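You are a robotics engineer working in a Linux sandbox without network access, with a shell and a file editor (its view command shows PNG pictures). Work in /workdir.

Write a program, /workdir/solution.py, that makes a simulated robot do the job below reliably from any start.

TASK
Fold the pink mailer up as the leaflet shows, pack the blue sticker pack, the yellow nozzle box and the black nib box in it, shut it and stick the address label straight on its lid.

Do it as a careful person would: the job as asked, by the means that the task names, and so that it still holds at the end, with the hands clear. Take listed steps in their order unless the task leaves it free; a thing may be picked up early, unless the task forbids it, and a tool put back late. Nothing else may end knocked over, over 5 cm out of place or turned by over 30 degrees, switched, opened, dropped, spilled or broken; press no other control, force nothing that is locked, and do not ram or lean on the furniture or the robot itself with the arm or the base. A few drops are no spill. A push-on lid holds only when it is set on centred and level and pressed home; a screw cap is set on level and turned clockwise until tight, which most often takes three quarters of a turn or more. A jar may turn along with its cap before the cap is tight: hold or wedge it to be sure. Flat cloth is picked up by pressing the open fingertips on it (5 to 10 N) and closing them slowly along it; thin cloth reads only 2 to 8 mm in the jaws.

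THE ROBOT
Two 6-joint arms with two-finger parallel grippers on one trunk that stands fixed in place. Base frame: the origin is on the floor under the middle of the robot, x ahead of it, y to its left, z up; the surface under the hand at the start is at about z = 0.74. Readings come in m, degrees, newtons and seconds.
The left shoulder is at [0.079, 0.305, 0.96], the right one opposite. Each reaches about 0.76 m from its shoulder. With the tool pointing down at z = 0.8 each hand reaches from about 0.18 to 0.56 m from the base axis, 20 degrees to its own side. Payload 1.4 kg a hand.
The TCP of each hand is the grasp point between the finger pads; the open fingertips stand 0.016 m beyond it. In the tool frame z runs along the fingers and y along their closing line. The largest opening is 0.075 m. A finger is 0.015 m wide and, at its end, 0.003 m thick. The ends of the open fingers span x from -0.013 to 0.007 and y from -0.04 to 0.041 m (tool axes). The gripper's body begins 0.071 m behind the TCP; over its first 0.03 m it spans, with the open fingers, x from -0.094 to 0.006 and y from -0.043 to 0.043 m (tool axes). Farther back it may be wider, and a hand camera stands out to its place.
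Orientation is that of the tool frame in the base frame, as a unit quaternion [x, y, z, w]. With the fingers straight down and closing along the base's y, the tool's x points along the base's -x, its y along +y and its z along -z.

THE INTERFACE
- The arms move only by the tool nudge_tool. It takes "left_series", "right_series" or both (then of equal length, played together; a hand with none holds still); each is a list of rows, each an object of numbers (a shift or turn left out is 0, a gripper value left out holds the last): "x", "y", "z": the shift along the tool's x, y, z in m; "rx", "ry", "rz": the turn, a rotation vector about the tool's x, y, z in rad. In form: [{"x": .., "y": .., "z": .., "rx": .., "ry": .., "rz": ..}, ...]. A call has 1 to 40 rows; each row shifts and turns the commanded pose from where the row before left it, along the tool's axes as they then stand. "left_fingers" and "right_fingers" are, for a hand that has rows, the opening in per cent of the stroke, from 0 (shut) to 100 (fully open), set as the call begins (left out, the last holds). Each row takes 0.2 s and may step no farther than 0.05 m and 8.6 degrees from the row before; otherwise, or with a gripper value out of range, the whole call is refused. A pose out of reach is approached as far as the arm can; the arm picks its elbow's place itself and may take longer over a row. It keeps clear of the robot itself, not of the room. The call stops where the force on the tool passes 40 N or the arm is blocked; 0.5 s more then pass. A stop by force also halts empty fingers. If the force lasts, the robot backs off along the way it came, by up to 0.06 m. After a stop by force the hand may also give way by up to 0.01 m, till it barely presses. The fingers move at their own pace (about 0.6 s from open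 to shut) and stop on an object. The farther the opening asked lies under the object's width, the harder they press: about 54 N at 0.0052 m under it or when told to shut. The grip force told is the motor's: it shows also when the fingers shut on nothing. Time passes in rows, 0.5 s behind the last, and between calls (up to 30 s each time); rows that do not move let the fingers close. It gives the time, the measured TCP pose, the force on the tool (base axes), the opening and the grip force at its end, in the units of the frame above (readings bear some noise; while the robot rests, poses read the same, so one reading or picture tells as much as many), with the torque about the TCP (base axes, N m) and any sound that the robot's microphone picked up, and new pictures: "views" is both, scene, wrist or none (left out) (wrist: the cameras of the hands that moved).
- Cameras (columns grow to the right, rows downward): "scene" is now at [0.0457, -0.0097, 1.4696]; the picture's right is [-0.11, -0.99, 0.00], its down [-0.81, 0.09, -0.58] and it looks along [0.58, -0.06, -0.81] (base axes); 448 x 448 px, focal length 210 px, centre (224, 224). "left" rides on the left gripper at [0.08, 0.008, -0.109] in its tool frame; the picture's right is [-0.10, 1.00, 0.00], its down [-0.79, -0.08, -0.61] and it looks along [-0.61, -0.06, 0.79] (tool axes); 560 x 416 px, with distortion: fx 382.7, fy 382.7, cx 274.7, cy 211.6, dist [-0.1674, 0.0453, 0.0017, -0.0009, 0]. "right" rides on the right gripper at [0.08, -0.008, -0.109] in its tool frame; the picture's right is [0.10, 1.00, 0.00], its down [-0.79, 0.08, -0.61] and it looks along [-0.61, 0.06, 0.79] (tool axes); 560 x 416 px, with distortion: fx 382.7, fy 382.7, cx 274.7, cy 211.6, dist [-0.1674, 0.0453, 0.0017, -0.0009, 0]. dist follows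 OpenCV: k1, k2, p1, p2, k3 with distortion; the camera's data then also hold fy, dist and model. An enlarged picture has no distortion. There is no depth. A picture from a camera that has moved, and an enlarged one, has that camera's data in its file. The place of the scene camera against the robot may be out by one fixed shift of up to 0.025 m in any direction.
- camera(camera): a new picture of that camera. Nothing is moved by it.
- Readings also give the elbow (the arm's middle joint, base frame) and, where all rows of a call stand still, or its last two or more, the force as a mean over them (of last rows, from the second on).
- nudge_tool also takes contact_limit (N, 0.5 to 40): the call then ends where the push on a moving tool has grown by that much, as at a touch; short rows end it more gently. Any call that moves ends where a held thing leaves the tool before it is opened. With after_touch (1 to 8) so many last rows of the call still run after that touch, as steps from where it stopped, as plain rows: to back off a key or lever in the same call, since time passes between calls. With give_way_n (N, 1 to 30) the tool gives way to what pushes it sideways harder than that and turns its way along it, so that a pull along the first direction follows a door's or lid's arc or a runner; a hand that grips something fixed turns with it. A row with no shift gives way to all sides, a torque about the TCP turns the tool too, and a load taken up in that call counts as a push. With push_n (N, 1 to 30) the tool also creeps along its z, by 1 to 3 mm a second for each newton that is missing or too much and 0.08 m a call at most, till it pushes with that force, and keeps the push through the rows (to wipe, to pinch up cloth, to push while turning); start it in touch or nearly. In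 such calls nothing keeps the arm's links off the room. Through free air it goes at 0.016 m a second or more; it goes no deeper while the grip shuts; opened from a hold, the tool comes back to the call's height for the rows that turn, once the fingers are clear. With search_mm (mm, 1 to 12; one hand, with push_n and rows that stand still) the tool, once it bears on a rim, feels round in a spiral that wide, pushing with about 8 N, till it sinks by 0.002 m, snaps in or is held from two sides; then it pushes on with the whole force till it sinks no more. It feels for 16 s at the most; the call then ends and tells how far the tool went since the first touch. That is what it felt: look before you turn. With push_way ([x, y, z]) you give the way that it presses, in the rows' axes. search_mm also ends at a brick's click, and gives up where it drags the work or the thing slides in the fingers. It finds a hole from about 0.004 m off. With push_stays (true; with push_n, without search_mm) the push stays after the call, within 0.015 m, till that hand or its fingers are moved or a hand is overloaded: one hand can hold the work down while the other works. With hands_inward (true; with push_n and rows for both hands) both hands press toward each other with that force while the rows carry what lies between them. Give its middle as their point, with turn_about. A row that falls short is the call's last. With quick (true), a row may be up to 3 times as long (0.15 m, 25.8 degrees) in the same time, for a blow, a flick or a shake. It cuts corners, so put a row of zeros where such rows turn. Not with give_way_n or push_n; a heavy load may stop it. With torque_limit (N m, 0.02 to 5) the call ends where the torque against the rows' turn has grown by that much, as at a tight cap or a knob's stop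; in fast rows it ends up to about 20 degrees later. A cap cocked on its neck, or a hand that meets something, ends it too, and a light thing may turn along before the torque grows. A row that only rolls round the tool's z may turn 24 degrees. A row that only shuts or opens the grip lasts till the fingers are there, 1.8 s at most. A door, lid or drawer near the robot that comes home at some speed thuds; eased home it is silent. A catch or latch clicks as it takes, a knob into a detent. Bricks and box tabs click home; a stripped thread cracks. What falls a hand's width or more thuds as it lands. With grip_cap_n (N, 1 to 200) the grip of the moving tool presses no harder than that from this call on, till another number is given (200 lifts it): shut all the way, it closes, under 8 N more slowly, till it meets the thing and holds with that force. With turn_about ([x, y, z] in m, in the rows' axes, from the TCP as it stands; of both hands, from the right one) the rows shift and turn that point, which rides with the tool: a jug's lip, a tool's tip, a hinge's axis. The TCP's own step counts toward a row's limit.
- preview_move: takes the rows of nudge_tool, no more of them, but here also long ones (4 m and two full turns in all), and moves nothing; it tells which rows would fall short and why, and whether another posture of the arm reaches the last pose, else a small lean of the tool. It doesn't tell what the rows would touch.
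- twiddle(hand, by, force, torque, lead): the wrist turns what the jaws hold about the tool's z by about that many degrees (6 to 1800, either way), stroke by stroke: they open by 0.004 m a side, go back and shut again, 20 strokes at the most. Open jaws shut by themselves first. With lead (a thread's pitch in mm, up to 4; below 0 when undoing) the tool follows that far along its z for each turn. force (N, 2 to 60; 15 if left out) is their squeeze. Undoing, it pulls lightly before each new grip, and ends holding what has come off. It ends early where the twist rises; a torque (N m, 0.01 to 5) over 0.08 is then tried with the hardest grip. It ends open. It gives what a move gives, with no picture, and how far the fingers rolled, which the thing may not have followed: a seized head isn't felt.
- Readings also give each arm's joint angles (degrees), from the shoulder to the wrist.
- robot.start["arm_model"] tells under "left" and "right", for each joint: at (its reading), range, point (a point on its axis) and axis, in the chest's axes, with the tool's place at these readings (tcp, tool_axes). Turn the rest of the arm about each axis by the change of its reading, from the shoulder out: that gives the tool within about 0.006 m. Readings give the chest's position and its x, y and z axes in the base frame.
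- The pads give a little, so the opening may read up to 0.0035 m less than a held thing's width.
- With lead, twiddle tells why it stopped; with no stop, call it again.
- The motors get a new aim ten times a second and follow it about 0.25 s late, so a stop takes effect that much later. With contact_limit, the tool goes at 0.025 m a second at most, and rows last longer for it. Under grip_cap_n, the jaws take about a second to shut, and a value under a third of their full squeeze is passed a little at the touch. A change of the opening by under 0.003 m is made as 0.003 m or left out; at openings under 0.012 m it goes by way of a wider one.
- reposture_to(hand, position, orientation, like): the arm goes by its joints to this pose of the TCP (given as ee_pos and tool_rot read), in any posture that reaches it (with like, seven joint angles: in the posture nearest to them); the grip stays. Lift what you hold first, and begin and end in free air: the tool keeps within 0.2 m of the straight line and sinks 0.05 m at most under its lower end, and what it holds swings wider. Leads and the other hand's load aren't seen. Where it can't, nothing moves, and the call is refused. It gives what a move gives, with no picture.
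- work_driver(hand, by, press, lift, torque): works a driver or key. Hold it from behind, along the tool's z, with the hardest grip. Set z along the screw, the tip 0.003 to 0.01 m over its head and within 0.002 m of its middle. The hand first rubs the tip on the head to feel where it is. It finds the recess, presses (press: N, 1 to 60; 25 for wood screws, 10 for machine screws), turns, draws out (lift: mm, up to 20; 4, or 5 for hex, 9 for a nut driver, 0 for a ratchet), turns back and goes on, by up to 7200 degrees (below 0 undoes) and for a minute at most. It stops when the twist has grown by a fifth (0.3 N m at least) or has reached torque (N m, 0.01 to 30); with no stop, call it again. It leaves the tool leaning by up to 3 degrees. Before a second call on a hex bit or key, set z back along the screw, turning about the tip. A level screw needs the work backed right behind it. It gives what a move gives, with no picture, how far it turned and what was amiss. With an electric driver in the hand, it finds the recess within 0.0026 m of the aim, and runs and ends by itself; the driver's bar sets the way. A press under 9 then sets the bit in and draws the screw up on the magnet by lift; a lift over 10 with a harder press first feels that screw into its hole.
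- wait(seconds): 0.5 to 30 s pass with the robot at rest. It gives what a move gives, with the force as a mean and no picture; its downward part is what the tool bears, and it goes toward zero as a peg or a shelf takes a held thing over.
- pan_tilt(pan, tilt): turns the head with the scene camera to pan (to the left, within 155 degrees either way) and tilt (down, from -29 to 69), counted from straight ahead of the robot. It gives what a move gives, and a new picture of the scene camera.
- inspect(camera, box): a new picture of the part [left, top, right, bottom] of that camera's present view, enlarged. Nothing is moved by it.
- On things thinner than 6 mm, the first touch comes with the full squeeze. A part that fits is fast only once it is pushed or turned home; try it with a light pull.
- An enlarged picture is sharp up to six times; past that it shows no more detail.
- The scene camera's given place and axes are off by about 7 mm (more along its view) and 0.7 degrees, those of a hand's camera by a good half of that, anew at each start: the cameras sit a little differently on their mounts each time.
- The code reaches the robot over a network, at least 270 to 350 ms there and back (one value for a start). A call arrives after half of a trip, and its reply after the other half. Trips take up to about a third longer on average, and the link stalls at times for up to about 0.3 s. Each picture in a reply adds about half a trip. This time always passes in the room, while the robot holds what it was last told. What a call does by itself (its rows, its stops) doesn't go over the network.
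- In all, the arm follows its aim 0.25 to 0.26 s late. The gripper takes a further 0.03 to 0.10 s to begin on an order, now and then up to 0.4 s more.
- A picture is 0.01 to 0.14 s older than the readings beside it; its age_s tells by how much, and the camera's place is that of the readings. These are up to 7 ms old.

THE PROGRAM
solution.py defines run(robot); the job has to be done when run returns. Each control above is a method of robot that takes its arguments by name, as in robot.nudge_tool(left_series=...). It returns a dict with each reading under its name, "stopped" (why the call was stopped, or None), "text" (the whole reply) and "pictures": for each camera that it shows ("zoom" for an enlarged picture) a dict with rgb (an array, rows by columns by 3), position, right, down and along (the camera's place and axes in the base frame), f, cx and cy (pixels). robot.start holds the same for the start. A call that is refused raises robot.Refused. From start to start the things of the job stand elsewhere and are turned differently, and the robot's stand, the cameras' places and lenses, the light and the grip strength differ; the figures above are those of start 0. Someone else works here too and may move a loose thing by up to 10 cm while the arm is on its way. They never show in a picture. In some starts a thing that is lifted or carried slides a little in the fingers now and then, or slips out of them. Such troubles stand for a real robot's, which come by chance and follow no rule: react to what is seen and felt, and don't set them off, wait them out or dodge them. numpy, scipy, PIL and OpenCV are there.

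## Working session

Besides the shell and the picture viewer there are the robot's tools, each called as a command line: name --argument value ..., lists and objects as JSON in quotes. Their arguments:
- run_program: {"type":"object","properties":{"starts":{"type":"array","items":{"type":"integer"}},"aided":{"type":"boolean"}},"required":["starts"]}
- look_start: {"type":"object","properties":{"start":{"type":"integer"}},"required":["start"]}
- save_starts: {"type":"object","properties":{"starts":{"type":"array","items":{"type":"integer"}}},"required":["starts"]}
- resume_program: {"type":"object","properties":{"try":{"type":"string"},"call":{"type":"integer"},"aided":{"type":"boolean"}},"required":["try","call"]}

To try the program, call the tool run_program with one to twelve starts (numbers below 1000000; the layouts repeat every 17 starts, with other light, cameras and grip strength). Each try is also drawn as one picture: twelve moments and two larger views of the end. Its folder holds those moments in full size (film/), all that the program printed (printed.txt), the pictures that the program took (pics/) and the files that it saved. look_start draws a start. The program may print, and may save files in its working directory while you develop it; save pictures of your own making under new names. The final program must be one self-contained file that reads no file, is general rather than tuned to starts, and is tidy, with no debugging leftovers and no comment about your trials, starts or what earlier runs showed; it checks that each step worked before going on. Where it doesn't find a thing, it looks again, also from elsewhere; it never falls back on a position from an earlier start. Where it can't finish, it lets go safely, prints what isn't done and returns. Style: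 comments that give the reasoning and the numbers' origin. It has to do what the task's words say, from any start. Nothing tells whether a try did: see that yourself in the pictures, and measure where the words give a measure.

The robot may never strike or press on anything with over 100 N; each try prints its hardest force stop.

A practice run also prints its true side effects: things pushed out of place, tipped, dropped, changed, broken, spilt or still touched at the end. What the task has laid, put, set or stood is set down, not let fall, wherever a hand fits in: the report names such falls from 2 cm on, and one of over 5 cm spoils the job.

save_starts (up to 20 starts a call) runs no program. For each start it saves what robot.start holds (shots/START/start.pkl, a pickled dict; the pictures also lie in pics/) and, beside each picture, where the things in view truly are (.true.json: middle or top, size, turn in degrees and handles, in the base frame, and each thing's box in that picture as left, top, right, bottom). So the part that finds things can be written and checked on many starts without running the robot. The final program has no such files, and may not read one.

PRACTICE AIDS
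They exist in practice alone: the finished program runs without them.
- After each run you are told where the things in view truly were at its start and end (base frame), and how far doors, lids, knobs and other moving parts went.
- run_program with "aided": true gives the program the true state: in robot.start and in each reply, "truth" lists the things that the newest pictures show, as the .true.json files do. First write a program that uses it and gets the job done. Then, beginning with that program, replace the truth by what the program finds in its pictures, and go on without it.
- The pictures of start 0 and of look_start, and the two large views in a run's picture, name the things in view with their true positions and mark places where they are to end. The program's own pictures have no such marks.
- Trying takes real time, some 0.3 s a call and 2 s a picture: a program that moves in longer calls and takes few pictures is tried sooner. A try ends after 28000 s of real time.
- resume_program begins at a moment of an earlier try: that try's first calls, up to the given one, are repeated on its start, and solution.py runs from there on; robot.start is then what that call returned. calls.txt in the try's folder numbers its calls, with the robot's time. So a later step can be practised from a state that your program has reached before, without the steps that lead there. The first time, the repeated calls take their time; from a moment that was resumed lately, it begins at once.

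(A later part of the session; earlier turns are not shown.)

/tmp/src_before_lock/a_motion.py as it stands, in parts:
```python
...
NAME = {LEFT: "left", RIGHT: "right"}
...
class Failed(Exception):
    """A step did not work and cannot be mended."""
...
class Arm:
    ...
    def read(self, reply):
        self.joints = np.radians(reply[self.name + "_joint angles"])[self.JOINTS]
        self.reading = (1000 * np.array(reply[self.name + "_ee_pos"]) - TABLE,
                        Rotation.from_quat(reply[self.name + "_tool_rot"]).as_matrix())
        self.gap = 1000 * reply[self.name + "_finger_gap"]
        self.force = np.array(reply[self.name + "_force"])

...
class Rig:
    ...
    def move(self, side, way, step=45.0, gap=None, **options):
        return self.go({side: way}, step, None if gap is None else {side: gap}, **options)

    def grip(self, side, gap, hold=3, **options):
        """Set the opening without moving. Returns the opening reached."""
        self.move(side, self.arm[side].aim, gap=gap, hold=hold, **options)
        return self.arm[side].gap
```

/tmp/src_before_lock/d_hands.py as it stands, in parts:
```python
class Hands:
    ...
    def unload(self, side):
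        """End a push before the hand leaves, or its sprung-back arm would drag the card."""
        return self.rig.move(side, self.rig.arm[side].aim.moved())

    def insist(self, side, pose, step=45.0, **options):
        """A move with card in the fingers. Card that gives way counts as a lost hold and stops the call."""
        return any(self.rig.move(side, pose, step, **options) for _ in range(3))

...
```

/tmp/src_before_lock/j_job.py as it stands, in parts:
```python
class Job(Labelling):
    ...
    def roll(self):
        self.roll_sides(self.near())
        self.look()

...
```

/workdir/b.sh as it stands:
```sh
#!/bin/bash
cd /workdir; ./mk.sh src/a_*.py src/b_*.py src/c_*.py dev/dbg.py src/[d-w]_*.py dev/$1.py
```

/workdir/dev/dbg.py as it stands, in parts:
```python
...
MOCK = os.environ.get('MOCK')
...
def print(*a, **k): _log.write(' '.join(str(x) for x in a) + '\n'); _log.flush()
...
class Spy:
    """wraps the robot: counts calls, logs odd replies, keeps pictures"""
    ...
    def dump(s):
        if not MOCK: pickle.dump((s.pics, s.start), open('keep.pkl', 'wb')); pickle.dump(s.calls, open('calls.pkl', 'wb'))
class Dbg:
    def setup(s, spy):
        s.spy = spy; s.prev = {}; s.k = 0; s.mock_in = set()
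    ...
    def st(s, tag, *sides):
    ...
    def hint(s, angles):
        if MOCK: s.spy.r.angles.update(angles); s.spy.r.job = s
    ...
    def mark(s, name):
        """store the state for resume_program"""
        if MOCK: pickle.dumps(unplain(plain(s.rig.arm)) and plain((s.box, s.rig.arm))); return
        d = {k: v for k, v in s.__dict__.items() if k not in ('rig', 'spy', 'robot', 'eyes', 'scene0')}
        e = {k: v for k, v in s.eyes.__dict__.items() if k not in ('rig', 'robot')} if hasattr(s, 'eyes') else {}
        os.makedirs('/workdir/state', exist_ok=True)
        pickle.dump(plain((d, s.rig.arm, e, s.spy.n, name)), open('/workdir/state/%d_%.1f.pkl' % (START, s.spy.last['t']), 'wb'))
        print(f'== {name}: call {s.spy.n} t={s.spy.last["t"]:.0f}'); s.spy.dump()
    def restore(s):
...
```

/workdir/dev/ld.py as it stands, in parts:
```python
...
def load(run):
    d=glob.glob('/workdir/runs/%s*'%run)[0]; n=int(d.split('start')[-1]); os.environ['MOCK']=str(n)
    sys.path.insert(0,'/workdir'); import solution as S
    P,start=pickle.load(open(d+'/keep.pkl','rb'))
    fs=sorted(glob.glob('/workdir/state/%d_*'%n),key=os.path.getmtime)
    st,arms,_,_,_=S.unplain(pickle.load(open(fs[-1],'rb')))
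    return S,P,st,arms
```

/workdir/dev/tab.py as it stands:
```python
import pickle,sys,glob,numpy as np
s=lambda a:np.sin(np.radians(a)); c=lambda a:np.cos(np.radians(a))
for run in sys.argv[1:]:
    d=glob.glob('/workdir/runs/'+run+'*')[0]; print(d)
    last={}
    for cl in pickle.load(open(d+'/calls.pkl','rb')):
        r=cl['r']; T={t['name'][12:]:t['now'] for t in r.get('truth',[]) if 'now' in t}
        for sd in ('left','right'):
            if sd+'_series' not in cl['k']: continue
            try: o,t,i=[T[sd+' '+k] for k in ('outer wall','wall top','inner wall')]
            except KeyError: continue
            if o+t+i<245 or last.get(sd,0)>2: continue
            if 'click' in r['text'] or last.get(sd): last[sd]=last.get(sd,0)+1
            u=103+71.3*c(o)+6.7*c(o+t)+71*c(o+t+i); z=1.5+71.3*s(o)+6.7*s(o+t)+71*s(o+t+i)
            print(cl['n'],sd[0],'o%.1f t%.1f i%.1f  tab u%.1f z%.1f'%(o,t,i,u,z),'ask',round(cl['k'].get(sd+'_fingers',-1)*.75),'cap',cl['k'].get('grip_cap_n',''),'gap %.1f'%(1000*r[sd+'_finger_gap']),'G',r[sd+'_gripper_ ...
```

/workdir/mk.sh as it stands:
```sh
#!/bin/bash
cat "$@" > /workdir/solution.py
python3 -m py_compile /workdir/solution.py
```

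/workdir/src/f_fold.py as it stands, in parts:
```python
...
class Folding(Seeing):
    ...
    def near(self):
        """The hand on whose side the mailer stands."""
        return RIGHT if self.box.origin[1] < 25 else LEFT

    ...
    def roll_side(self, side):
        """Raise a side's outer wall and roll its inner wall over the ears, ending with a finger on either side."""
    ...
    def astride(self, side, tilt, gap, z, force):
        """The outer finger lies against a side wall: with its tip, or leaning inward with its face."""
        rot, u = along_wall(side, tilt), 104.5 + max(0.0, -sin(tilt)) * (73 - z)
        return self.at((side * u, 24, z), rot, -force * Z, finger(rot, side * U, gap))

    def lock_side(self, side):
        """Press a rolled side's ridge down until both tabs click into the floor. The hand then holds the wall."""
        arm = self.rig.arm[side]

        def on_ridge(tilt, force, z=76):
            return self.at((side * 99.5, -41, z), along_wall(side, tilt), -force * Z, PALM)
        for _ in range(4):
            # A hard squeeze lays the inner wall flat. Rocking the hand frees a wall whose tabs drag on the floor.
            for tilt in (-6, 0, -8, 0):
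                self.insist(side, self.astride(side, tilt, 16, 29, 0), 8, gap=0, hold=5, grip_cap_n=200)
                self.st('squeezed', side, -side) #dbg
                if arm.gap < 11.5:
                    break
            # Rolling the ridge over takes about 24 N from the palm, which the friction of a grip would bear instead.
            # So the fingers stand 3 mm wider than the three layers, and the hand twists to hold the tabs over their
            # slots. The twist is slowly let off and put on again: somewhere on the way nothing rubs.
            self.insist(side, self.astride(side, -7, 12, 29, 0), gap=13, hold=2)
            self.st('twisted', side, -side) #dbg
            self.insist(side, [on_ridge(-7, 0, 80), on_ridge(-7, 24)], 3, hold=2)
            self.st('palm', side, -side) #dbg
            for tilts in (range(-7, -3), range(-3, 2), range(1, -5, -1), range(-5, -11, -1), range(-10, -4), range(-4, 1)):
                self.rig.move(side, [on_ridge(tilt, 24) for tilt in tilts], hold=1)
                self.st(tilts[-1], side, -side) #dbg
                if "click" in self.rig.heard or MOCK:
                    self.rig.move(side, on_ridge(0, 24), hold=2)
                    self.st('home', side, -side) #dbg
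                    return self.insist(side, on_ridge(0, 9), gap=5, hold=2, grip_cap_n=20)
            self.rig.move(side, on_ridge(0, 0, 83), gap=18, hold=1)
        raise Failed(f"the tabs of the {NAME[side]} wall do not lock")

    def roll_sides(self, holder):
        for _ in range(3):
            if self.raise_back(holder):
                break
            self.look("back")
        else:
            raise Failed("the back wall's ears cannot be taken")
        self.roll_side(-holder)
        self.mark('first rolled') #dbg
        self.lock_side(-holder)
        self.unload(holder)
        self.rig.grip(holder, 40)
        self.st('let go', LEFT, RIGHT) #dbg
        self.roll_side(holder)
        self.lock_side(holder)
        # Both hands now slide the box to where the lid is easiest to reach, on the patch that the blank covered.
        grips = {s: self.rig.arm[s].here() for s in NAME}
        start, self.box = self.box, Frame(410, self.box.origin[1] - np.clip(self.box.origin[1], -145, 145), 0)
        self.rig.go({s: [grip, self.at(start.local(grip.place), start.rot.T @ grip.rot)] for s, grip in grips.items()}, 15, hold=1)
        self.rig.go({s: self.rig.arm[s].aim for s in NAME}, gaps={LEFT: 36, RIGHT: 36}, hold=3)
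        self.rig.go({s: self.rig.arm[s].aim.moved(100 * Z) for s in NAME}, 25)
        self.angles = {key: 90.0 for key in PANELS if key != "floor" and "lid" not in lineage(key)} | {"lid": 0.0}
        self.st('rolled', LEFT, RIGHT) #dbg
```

```bash
cd /workdir && cat > dev/x8.py <<'E'
class DJob(Job,Dbg):
    def __init__(s,robot):
        spy=Spy(robot); s.setup(spy); Job.__init__(s,spy); s.hint({})
def run(robot):
    j=DJob(robot); done=j.restore()
    try:
        if done=='first rolled':
            h=j.near(); j.lock_side(-h)
            if not os.path.exists('/workdir/dev/ONE'):
                j.unload(h); j.rig.grip(h,40); j.roll_side(h); j.lock_side(h)
        else: j.roll()
    except Failed as e: print('FAILED',e)
    except Exception:
        import traceback; print(traceback.format_exc())
    j.spy.dump()
E
./b.sh x8
```

```text
(no output)
```

resume_program --try "068_start23" --call 170 --aided true

```text
start 23: the program ran to its end; ended at 586 s after 63 calls; force stops 1, the hardest at 40 N; side effects: none; picture: runs/069_start23/film.png
truly, at the start (base frame, m): pink mailer middle [0.387, -0.163, 0.741], turned -116.0 degrees; blue sticker pack middle [0.4, -0.515, 0.756], turned 98.0 degrees; pink mailer inside top [0.391, -0.165, 0.743], turned -116.0 degrees; yellow nozzle box middle [0.316, -0.528, 0.756], turned 98.0 degrees; black nib box middle [0.484, -0.503, 0.756], turned 98.0 degrees; address label middle [0.352, 0.213, 0.815], turned -103.0 degrees; pink mailer right inner wall middle [0.293, -0.358, 0.741], turned to 0.0 degrees (shut 90.0, open 0.0); pink mailer right wall top middle [0.309, -0.323, 0.741], turned to 0.0 degrees (shut 90.0, open 0.0); pink mailer right outer wall middle [0.326, -0.288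, 0.741], turned to 0.0 degrees (shut 90.0, open 0.0); pink mailer left front ear middle [0.355, -0.004, 0.741], turned to -0.0 degrees (shut 90.0, open 0.0); pink mailer right back ear middle [0.419, -0.322, 0.741], turned to 0.0 degrees (shut 90.0, open 0.0); pink mailer front wall middle [0.298, -0.12, 0.741], turned to 0.0 degrees (shut 90.0, open 0.0); pink mailer right front ear middle [0.242, -0.236, 0.741], turned to -0.0 degrees (shut 90.0, open 0.0); order goods board middle [0.4, -0.515, 0.744], turned 98.0 degrees; pink mailer left outer wall middle [0.448, -0.038, 0.741], turned to 0.0 degrees (shut 90.0, open 0.0); pink mailer right lid wing middle [0.513, -0.356, 0.741], turned to 0.0 degrees (shut 90.0, open 0.0)
truly, at the end (base frame, m): pink mailer middle [0.422, -0.03, 0.741], turned -88.0 degrees; blue sticker pack middle [0.4, -0.515, 0.756], turned 98.0 degrees; pink mailer inside top [0.426, -0.03, 0.743], turned -88.0 degrees; yellow nozzle box middle [0.316, -0.528, 0.756], turned 98.0 degrees; black nib box middle [0.484, -0.503, 0.756], turned 98.0 degrees; address label middle [0.352, 0.213, 0.815], turned -103.0 degrees; order goods board middle [0.4, -0.515, 0.744], turned 98.0 degrees; label feeder middle [0.389, 0.205, 0.777], turned -103.0 degrees
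truly, parts that move: pink mailer right inner wall turns from 90 (shut) to 0 (open) degrees: 0 at the start, -0.1 to 132.2 on the way, 86.4 at the end; pink mailer right wall top turns from 90 (shut) to 0 (open) degrees: 0 at the start, 0 to 93.9 on the way, 93 at the end; pink mailer right outer wall turns from 90 (shut) to 0 (open) degrees: 0 at the start, 0 to 90.5 on the way, 89.6 at the end; pink mailer left front ear turns from 90 (shut) to 0 (open) degrees: -0 at the start, -7.4 to 172 on the way, 89.6 at the end; pink mailer right back ear turns from 90 (shut) to 0 (open) degrees: 0 at the start, 0 to 172 on the way, 89.6 at the end; pink mailer front wall turns from 90 (shut) to 0 (open) degrees: 0 at the start, 0 to 138.6 on the way, 81.5 at the end; pink mailer right front ear turns from 90 (shut) to 0 (open) degrees: -0 at the start, -7.4 to 172 on the way, 89.6 at the end; pink mailer left outer wall turns from 90 (shut) to 0 (open) degrees: 0 at the start, 0 to 90.6 on the way, 89.6 at the end
```

```bash
cd /workdir; cut -c1-200 runs/069_start23/log.txt; python3 dev/tab.py 069
```

```text
resumed after raise the right side 0.39999999999997726
[173]earheld r(99,103,42.4)F(-0,1,2)g2 Rbe=90 |-2,-0 y1 t0
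[174]swung r(98,75,57.5)F(1,-0,8)g2  |-2,-0 y1 t0
[176]earheld l(-99,75,52.7)F(2,2,-0)g2 Lbe=90 |-2,-0 y1 t0
[179]swung l(-101,51,54.5)F(6,4,-0)g2  |16,16 y1 t9
[181]earheld r(102,53,56.7)F(0,-3,-0)g2 Lbe=88 Lo=40 Rbe=92 Ro=35 |6,10 y3 t1
[184]swung r(100,30,44.3)F(1,4,-0)g2 bW=83 |5,7 y4 t3
[185]held r(101,18,36.6)F(-1,2,5)g2  |5,-4 y4 t0
[186]ready l(-228,21,67.5)F(0,-1,3)g44 r(101,18,36.6)F(0,1,7)g2  |5,-4 y4 t0
[187]up l(-101,21,109.7)F(-3,-2,4)g44 r(101,18,36.6)F(0,1,6)g2 Lo=82 |5,-4 y4 t0
[188]75 l(-70,20,83.3)F(-1,-1,3)g44 r(101,18,36.6)F(-0,2,5)g2 Lbe=94 Li=43 Lo=91 Lt=40 |5,-4 y4 t0
[189]120 l(-80,22,56.4)F(-1,-1,6)g44 r(101,18,36.6)F(0,0,6)g2 Lbe=91 Lfe=89 Li=69 Lo=88 Lt=72 |5,-4 y4 t0
[190]14 l(-103,23,41.8)F(-2,-1,4)g30 r(101,18,36.6)F(1,2,7)g2 Li=75 |5,-4 y4 t0
[191]0 l(-103,27,33.4)F(3,1,3)g25 r(101,18,36.5)F(-0,-0,6)g2 Li=92 Lt=70 |5,-4 y4 t0
== first rolled: call 191 t=496
[192]squeezed l(-101,27,33.3)F(-6,-1,6)g8 r(102,18,36.5)F(1,-1,8)g2 Li=113 Lo=90 Lt=67 |7,-3 y3 t0
[193]twisted l(-102,26,30.9)F(2,1,-0)g13 r(102,18,36.5)F(-0,-2,8)g2  |7,-3 y3 t0
  !! 194 heard: click, click
[194]palm l(-94,-42,76.3)F(2,-1,23)g13 r(102,18,36.5)F(1,-1,8)g2 Li=100 Lt=80 |7,-3 y3 t0
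[195]-4 l(-95,-42,75.4)F(2,-2,21)g12 r(102,18,36.5)F(1,-2,6)g2 Lbe=90 Li=90 Lt=90 |7,-3 y3 t0
[196]home l(-97,-41,75.6)F(2,-3,21)g12 r(102,18,36.4)F(0,-1,7)g2 Li=89 |7,-3 y3 t0
[199]letgo l(-96,-39,78.8)F(-0,-2,12)g9 r(99,26,42.6)F(-0,-0,-1)g40  |7,-2 y4 t0
[200]ready r(227,22,69.4)F(0,1,2)g44 l(-96,-39,78.9)F(2,-3,12)g9 bW=85 |7,-2 y3 t0
[201]up r(100,21,110.0)F(3,2,-2)g44 l(-96,-39,78.9)F(1,-3,12)g9 Ri=29 Ro=80 Rt=14 |7,-2 y3 t0
[202]75 r(74,24,82.5)F(3,-2,7)g44 l(-96,-39,78.8)F(-0,-2,13)g9 Ri=51 Ro=90 Rt=29 |6,-2 y3 t0
[203]120 r(82,24,57.0)F(-0,0,1)g44 l(-96,-39,78.8)F(1,-1,12)g9 Ri=99 Ro=89 Rt=34 |6,-2 y3 t0
[204]14 r(109,25,43.6)F(2,1,1)g32 l(-97,-39,79.0)F(1,-1,12)g9 Ri=112 Ro=90 Rt=30 |6,-3 y3 t0
[205]0 r(110,27,35.4)F(2,-1,5)g23 l(-97,-38,78.9)F(0,-2,12)g9 Rbe=90 Rfe=90 Ri=132 Rt=28 |6,-3 y3 t0
[206]squeezed r(108,29,35.2)F(12,-5,12)g10 l(-99,-38,78.9)F(-1,-1,13)g9 Ri=123 Rt=57 |2,-0 y3 t0
[207]twisted r(106,29,33.8)F(1,1,-0)g14 l(-99,-38,79.0)F(-1,-1,14)g9 Rt=53 |2,-0 y3 t0
  !! 208 stopped in row 9 (right hand): the held thing left the tool; the commanded pose is now the measured one
[210]palm r(99,-41,76.2)F(-4,-2,25)g13 l(-97,-37,78.6)F(-1,-1,13)g9 Ri=113 Rt=66 |3,1 y3 t0
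[211]-4 r(99,-40,76.8)F(-3,-2,24)g12 l(-97,-38,78.3)F(-3,-2,14)g9 Ri=110 Rt=69 |3,1 y3 t0
[212]1 r(102,-41,76.2)F(-4,-2,24)g12 l(-97,-38,78.3)F(-2,-1,13)g9  |3,1 y3 t0
[213]-4 r(99,-41,76.7)F(1,-1,24)g13 l(-97,-38,78.4)F(-2,-2,14)g9  |3,1 y3 t0
[214]-10 r(97,-41,76.1)F(2,-3,25)g14 l(-97,-38,78.4)F(-2,0,13)g9  |3,1 y3 t0
  !! 215 stopped in row 7 (right hand): the held thing left the tool; the commanded pose is now the measured one
[215]-5 r(104,35,27.2)F(-0,-0,6)g13 l(-97,32,25.9)F(-2,-0,4)g9 Ri=113 Rt=66 |3,4 y3 t1
[217]0 r(101,-39,77.0)F(-3,2,22)g12 l(-96,-36,78.5)F(2,4,12)g9 Ri=108 Rt=70 |4,2 y3 t0
[219]squeezed r(109,24,27.9)F(9,-3,4)g9 l(-97,-36,78.4)F(-1,1,11)g9 Ri=113 Rt=67 |3,2 y3 t1
[220]twisted r(109,21,25.5)F(2,0,3)g13 l(-97,-36,78.5)F(1,2,12)g9 Ri=119 Rt=60 |3,2 y2 t0
  !! 221 heard: click, click
[221]palm r(99,-46,73.9)F(-2,-4,26)g13 l(-97,-36,78.4)F(0,1,12)g9 Ri=90 Rt=90 |3,2 y3 t0
[222]-4 r(99,-46,73.4)F(-3,-5,28)g13 l(-97,-36,78.4)F(-0,3,12)g9 Ri=87 Rt=94 |3,2 y3 t0
[223]home r(101,-46,73.6)F(-5,-4,30)g13 l(-97,-36,78.4)F(0,2,11)g9  |3,2 y3 t0
[227]rolled l(-95,30,116.0)F(1,1,-2)g36 r(104,17,107.9)F(-0,0,-3)g36  |10,1 y2 t0
[233]look 
    seen [411. -35.] y2.6 moved [10.  1.] share 0.59
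/workdir/runs/069_start23
191 l o89.0 t70.3 i91.9  tab u75.1 z7.9 ask 26 cap 20 gap 25.3 G 1.5 Fz 2.6  
192 l o90.4 t67.2 i112.7  tab u96.7 z4.4 ask 0 cap 200 gap 8.5 G 57.8 Fz 5.6  
193 l o90.1 t66.3 i113.4  tab u96.5 z4.5 ask 13 cap  gap 12.7 G 0.1 Fz -0.1  
194 l o90.3 t79.7 i100.1  tab u96.2 z3.0 ask -1 cap  gap 12.7 G 1.0 Fz 22.9 CLICK 
195 l o89.6 t89.9 i90.4  tab u96.7 z1.9 ask -1 cap  gap 12.5 G 0.0 Fz 21.4  
196 l o89.5 t90.5 i88.9  tab u95.6 z1.8 ask -1 cap  gap 12.3 G 0.0 Fz 20.7  
205 r o90.3 t28.3 i132.2  tab u76.1 z11.6 ask 26 cap 20 gap 23.2 G 2.8 Fz 5.4  
206 r o90.4 t56.6 i122.8  tab u96.6 z5.4 ask 0 cap 200 gap 9.5 G 58.0 Fz 12.4  
207 r o90.4 t53.1 i122.9  tab u92.7 z5.9 ask 13 cap  gap 13.7 G 6.4 Fz -0.2  
208 r o90.3 t59.3 i119.4  tab u95.6 z5.2 ask -1 cap  gap 12.9 G 2.3 Fz 3.8  STOP
210 r o90.1 t66.2 i113.4  tab u96.4 z4.5 ask -1 cap  gap 12.6 G 0.4 Fz 24.7  
211 r o89.9 t69.3 i109.7  tab u95.5 z4.2 ask -1 cap  gap 12.5 G 0.1 Fz 24.4  
212 r o89.8 t69.5 i109.5  tab u95.5 z4.2 ask -1 cap  gap 12.2 G 0.0 Fz 24.4  
213 r o89.9 t69.3 i109.6  tab u95.4 z4.2 ask -1 cap  gap 12.7 G 1.0 Fz 23.6  
214 r o90.4 t68.7 i110.3  tab u95.5 z4.2 ask -1 cap  gap 14.3 G 10.3 Fz 25.0  
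215 r o90.3 t66.1 i112.6  tab u95.2 z4.5 ask -1 cap  gap 12.7 G 0.7 Fz 5.6  STOP
217 r o89.8 t69.8 i108.5  tab u94.6 z4.2 ask -1 cap  gap 12.3 G 0.0 Fz 21.8  
218 r o89.9 t63.4 i107.8  tab u86.2 z5.7 ask 18 cap  gap 17.9 G 1.0 Fz 2.6  
219 r o90.4 t67.0 i113.0  tab u96.8 z4.4 ask 0 cap 200 gap 9.0 G 58.5 Fz 4.5  
220 r o90.3 t59.7 i118.6  tab u95.1 z5.2 ask 13 cap  gap 13.4 G 1.0 Fz 2.7  
221 r o89.6 t90.1 i90.3  tab u96.8 z1.8 ask -1 cap  gap 13.3 G 0.5 Fz 26.4 CLICK 
222 r o89.6 t93.5 i86.7  tab u96.6 z1.4 ask -1 cap  gap 13.2 G 0.0 Fz 27.8  
223 r o89.5 t93.3 i86.1  tab u95.6 z1.5 ask -1 cap  gap 12.7 G 0.1 Fz 29.8  
```

```bash
cd /workdir && python3 - <<'E'
s=open('src/f_fold.py').read()
a=s.index('            # Rolling the ridge over takes about 24 N'); b=s.index('        raise Failed(f"the tabs of the {NAME[side]} wall do not lock")')
new='''            # Rolling the ridge over takes about 25 N from the palm, which the friction of a grip would bear instead.
            # So the fingers stand 3 mm wider than the three layers, and a twist holds the tabs over their slots.
            self.insist(side, self.astride(side, -8, 12, 29, 0), gap=13, hold=2)
            self.st('twisted', side, -side) #dbg
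            self.insist(side, [on_ridge(-8, 0, 80), on_ridge(-8, 24)], 3, hold=2)
            self.st('palm', side, -side) #dbg
            if "click" not in self.rig.heard:
                # Go up to a reading of 32 N, safely under the 40 N stop, and slowly let off the twist and its rub.
                force = 24 + np.clip(32 - arm.force[2], 0, 12)
                self.insist(side, on_ridge(-8, force), hold=3)
                self.st('harder', side, -side) #dbg
                self.rig.move(side, [on_ridge(tilt, force) for tilt in range(-7, 1)], hold=1)
                self.st('let off', side, -side) #dbg
            if "click" in self.rig.heard or MOCK:
                self.insist(side, [on_ridge(-4, 24), on_ridge(0, 24)], hold=2)
                self.st('home', side, -side) #dbg
                return self.insist(side, on_ridge(0, 9), gap=5, hold=2, grip_cap_n=20)
            # The tabs have come down on the edge of their slots, from which they slide only without load.
            self.rig.move(side, on_ridge(0, 0, 83), gap=18, hold=1)
'''
s=s[:a]+new+s[b:]
s=s.replace("        self.mark('first rolled') #dbg\n","").replace("for _ in range(4):\n            # A hard squeeze","for _ in range(6):\n            # A hard squeeze")
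open('src/f_fold.py','w').write(s)
E
cat src/b_mailer.py src/e_seeing.py src/0_doc.txt
```

```text
# The blank's die line, measured in pictures: for each panel its parent, its crease (a point and the
# way in which the panel runs out from it) and its outline. Side panels are given for the right side.
CARD = 3.0
MIDDLE_PANELS = {
    "floor": (None, None, None, [(-103, -64), (103, -64), (103, 64), (-103, 64)]),
    "front": ("floor", (0, -64), (0, -1), [(-100, -135), (100, -135), (100, -64), (-100, -64)]),
    "back": ("floor", (0, 64), (0, 1), [(-100, 64), (100, 64), (100, 135), (-100, 135)]),
    "lid": ("back", (0, 135), (0, 1), [(-92.5, 135), (92.5, 135), (92.5, 260), (-92.5, 260)]),
    "tuck": ("lid", (0, 260), (0, 1), [(-87.7, 260), (87.7, 260), (87.7, 305.5), (82, 319.6), (67.7, 325.5),
                                       (-67.7, 325.5), (-82, 319.6), (-87.7, 305.5)]),
}
SIDE_PANELS = {
    "front ear": ("front", (100, 0), (1, 0), [(100, -134), (135, -131), (159.5, -117), (159.5, -66), (100, -66)]),
    "back ear": ("back", (100, 0), (1, 0), [(100, 66), (159.5, 66), (159.5, 117), (135, 131), (100, 134)]),
    "outer": ("floor", (103, 0), (1, 0), [(103, -65), (174.3, -65), (174.3, 65), (103, 65)]),
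    "top": ("outer", (174.3, 0), (1, 0), [(174.3, -61), (181, -61), (181, 61), (174.3, 61)]),
    "inner": ("top", (181, 0), (1, 0), [(181, -61), (249.4, -58), (249.4, 58), (181, 61)]),
    "wing": ("lid", (92.5, 0), (1, 0), [(92.5, 136), (112, 141), (130, 154), (144, 171), (154.5, 190),
                                        (154.5, 232), (92.5, 253)]),
}


def panel_table():
    """Panels by name, or by (name, side): parent, crease point, crease axis, outline."""
    table = {}
    for side, panels in ((None, MIDDLE_PANELS), (LEFT, SIDE_PANELS), (RIGHT, SIDE_PANELS)):
        mirror = vec(side or 1, 1, 1)
        for name, (parent, point, way, outline) in panels.items():
            corners = np.column_stack([outline, np.zeros(len(outline))]) * mirror
            crease = (vec(*point, CARD / 2) * mirror, cross(vec(*way, 0) * mirror, Z)) if parent else (None, None)
            table[(name, side) if side else name] = ((parent, side) if parent in SIDE_PANELS else parent,
                                                     *crease, corners[::side or 1])
    return table


PANELS = panel_table()


def fold(angles):
    """Rotation and shift of each panel in the box frame when the creases stand at `angles`."""
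    placed = {"floor": (np.eye(3), ZERO)}
    for key, (parent, point, axis, _) in PANELS.items():
        if parent:
            rot, shift = placed[parent]
            bend = turn(axis, angles.get(key, 0.0))
            placed[key] = rot @ bend, shift + rot @ (point - bend @ point)
    return placed


def slabs(angles):
    """The corners of each panel's two faces in the box frame."""
    return {key: np.r_[PANELS[key][3], PANELS[key][3] + CARD * Z] @ rot.T + shift
            for key, (rot, shift) in fold(angles).items()}


# Length, width and height of each thing, as measured in pictures.
GOODS = {"blue sticker pack": (85, 52, 16), "yellow nozzle box": (75, 48, 16), "black nib box": (70, 40, 16)}
LABEL = (90, 60, 0)
BOARD, FEEDER = 8.0, 75.0               # the heights at which the goods and the label lie


class Seeing(Hands):
    """Finding the things, and keeping track of them."""

    def hand_views(self):
        return [HandView(self.rig.reply["pictures"][arm.name], arm)
                for arm in self.rig.arm.values() if arm.name in self.rig.reply["pictures"]]

    def scene_view(self, points=None, margin=0.0):
        """The head camera's picture, enlarged around `points`, and corrected once the camera is calibrated."""
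        if points is None:
            view = View(self.rig.robot.camera(camera="scene")["pictures"]["scene"])
        else:
            pixels = self.scene.project(np.concatenate([points + margin * way for way in (U, -U, V, -V)]))[0]
            middle, half = (pixels.min(0) + pixels.max(0)) / 2, max(38, np.ptp(pixels, axis=0).max() / 2 + 4)
            size = np.array(self.scene.light.shape[::-1] * 2)
            window = np.r_[middle - half, middle + half].clip(0, size).astype(int).tolist()
            view = View(self.rig.robot.inspect(camera="scene", box=window)["pictures"]["zoom"])
        view.shift_by(self.scene_error, view.place)
        return view

    def park(self):
        """Both hands up and out to the sides, where they hide nothing from the head camera."""
        poses = {s: Pose(vec(240, -s * 525, 230), tool(-U, (s * V - U, 12))) for s in NAME}
        away = {s: pose for s, pose in poses.items()
                if np.linalg.norm(self.rig.arm[s].aim.at(TIP) - pose.place) > 30 or s in self.rig.adrift}
        if away:
            self.hop(away, 120)

    def looks(self, points, margin):
        """Pictures of a place, for as long as more are wanted: from the head, then from each hand."""
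        self.park()
        yield self.scene_view(points, margin)
        middle = points.mean(0)
        for side in sorted(NAME, key=lambda s: s * middle[1]):
            # A hand's camera looks 37 degrees ahead of its fingers.
            pose = Pose(vec(np.clip(middle[0] - 110, 250, 380), -side * np.clip(-side * middle[1], 0, 480), 300), tool(-U))
            self.hop({side: pose}, 300, {side: OPEN}, hold=1, views="wrist")
            views = self.hand_views()
            self.park()
            yield from views

    def find_mailer(self):
        self.rig.go({s: arm.aim.moved() for s, arm in self.rig.arm.items()}, gaps={LEFT: OPEN, RIGHT: OPEN})
        self.park()
        for pan in (0, 25, -25):
            self.scene = View(self.rig.robot.pan_tilt(pan=pan, tilt=57)["pictures"]["scene"])
            self.box = find_blank(self.scene)
            if self.box:
                return
        raise Failed("the flat mailer is not to be seen")

    def calibrate_arms(self):
        """Picture the blank from postures like those of the work to come, and fit the errors of arms and head."""
        for _ in range(3):
            stand = Frame(np.clip(self.box.origin[0], 350, 400), np.clip(self.box.origin[1], -90, 90), 0)
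            views = []
            for u, v, z, swing, forward, outward in ((130, 70, 170, 0, 5, 10), (110, 110, 130, 0, 35, 12), (140, -20, 125, 0, 0, 28),
                                                     (100, 20, 150, 45, 18, 18), (90, -20, 125, 90, 5, 30), (105, -40, 190, 80, 12, 12)):
                self.rig.go({s: stand.pose(vec(s * u, v, z), tool(turn(Z, s * swing) @ -V, (-V, forward), (s * U, outward)))
                             for s in NAME}, hold=2, views="wrist")
                views += self.hand_views()
            self.park()
            if MOCK: return #dbg
            before, self.scene = self.box, self.scene_view()
            self.box = find_blank(self.scene) or before
            # The pictures only fit together if nobody has moved the blank meanwhile.
            if np.linalg.norm(self.box.origin - before.origin) < 12 and abs(wrap(self.box.yaw - before.yaw)) < 6:
                break
        self.box, errors = calibrate(list(self.rig.arm.values()), views, self.box)
        print('cal', np.array([e for _, e in errors]), *[f'\n  {np.degrees(a.offsets)} {a.shift} {a.mount[:3]}' for a in self.rig.arm.values()]) #dbg
        for arm in self.rig.arm.values():
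            arm.rebase()
        blank = Mailer(self.box, {})
        view = self.scene_view(blank.corners(), 30)
        place, rot = view.place, view.rot
        view.shift_by(np.r_[self.box.origin - match_outline(blank, [view], 50, 3).box.origin, ZERO], place)
        fit_mailer(blank, [view], (15, 0.012), reach=(12, 8, 5, 3, 2), backed_too=False)
        self.scene_error = np.r_[view.place - place, unspin(view.rot @ rot.T)]
        self.scene.shift_by(self.scene_error, self.scene.place)
        self.set_gauge() #dbg

    def survey(self):
        self.find_mailer()
        self.calibrate_arms()
        self.table = find_table(self.scene) if not MOCK else (vec(200, -650), vec(1000, 650))
        for name in GOODS:
            self.find_thing(name)
        self.find_label()

    def look(self, *creases):
        """Measure where the mailer stands, and the angles of the creases that were worked on."""
        if MOCK: self.park(); self.hint(self.angles); return self.st('look') #dbg
        choices = {crease: range(0, 111, 5) for crease in creases}
        best = (Mailer(self.box, self.angles), 0.0)
        for shift, swing in ((25, 10), (120, 40), (25, 10)):
            guess = Mailer(best[0].box, self.angles)
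            for view in self.looks(guess.corners(), shift):
                best = max(best, track(match_outline(guess, [view], shift, swing), view, choices), key=lambda found: found[1])
                if shift < 100 or best[1] > 0.3:
                    break
            # In a close view half of the edges or more are found when the fit is right, and a fifth when it is wrong.
            if best[1] > 0.4 and shift < 100:
                break
        self.seen(*best, creases, view) #dbg
        if best[1] < 0.25:
            raise Failed("the mailer is not to be seen")
        self.box, self.angles, self.view = best[0].box, best[0].angles, view

    def spot(self, view, colour, size, base, near, span):
        """A closer fit of a block that has been seen at about `near`."""
        return find_block(view, colour, size, base, near.origin - span, near.origin + span,
                          near.yaw + np.arange(-9, 10, 1.0), 1.0)

    def search(self, name, colour, size, base, yaws, least):
        """Look for a thing around where it was last seen, then all over the table."""
        table = self.table[0] + 20, vec(750, self.table[1][1] - 20)
        # A thing may have been moved by 100 mm. Goods that have not been seen yet lie within 200 mm of the others.
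        known = [frame.origin[:2] for key, frame in self.places.items() if {key, name} <= set(GOODS)]
        known, span = ([self.places[name].origin[:2]], 130) if name in self.places else (known, 200)
        regions = [np.clip(np.mean(known, 0) + vec([-span], [span]), *table)] if known else []
        for low, high in regions + [table]:
            for view in self.looks(np.c_[[low, high, (low[0], high[1]), (high[0], low[1])], np.zeros(4)], 40):
                wrong = []
                for _ in range(3):
                    frame = find_block(view, colour, size, base, low, high, yaws, 2.5, wrong)[0]
                    close = view if isinstance(view, HandView) else self.scene_view(frame.origin[None] + base * Z, 90)
                    frame, score = self.spot(close, colour, size, base, frame, 12)
                    self.found(name, frame, score) #dbg
                    if score > least:
                        self.places[name] = frame
                        return frame, close
                    wrong.append(frame.origin)
        raise Failed(f"the {name} is not to be seen")

    def find_thing(self, name):
        """One of the goods, and the height of what it lies on."""
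        if MOCK: self.park(); c, y = things.place(START % 17, name); self.places.setdefault(name, Frame(c[0], c[1], y)); return self.places[name], 8 #dbg
        colour, size = name.split()[0], GOODS[name]
        thing, view = self.search(name, colour, size, BOARD, range(0, 180, 6), 0.38)
        around = view.sample(view.pink, view.project(thing.world([(u * (size[1] / 2 + 14), v, 0) for u in NAME for v in (-25, 0, 25)]))[0])
        if (around < GREEN).mean() > 0.6 or (around > 2 * PINK).mean() > 0.6:
            return self.spot(view, colour, size, 0.0, thing, 12)[0], 0.0
        return thing, BOARD

    def find_label(self):
        if MOCK: self.park(); c, y = things.place(START % 17, 'address label'); self.places['address label'] = Frame(c[0], c[1], y + 90); return self.places['address label'] #dbg
        return self.search("address label", "white", LABEL, FEEDER, range(-78, 79, 6), 0.43)[0]
"""Fold the pink mailer as the leaflet shows, pack the three goods in it, shut it and label its lid.

The cameras first measure the flat blank, and with it the errors of the arms' readings. Every crease is
then folded past its goal, since card springs back, and a picture checks each step before the next begins.
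"""
```

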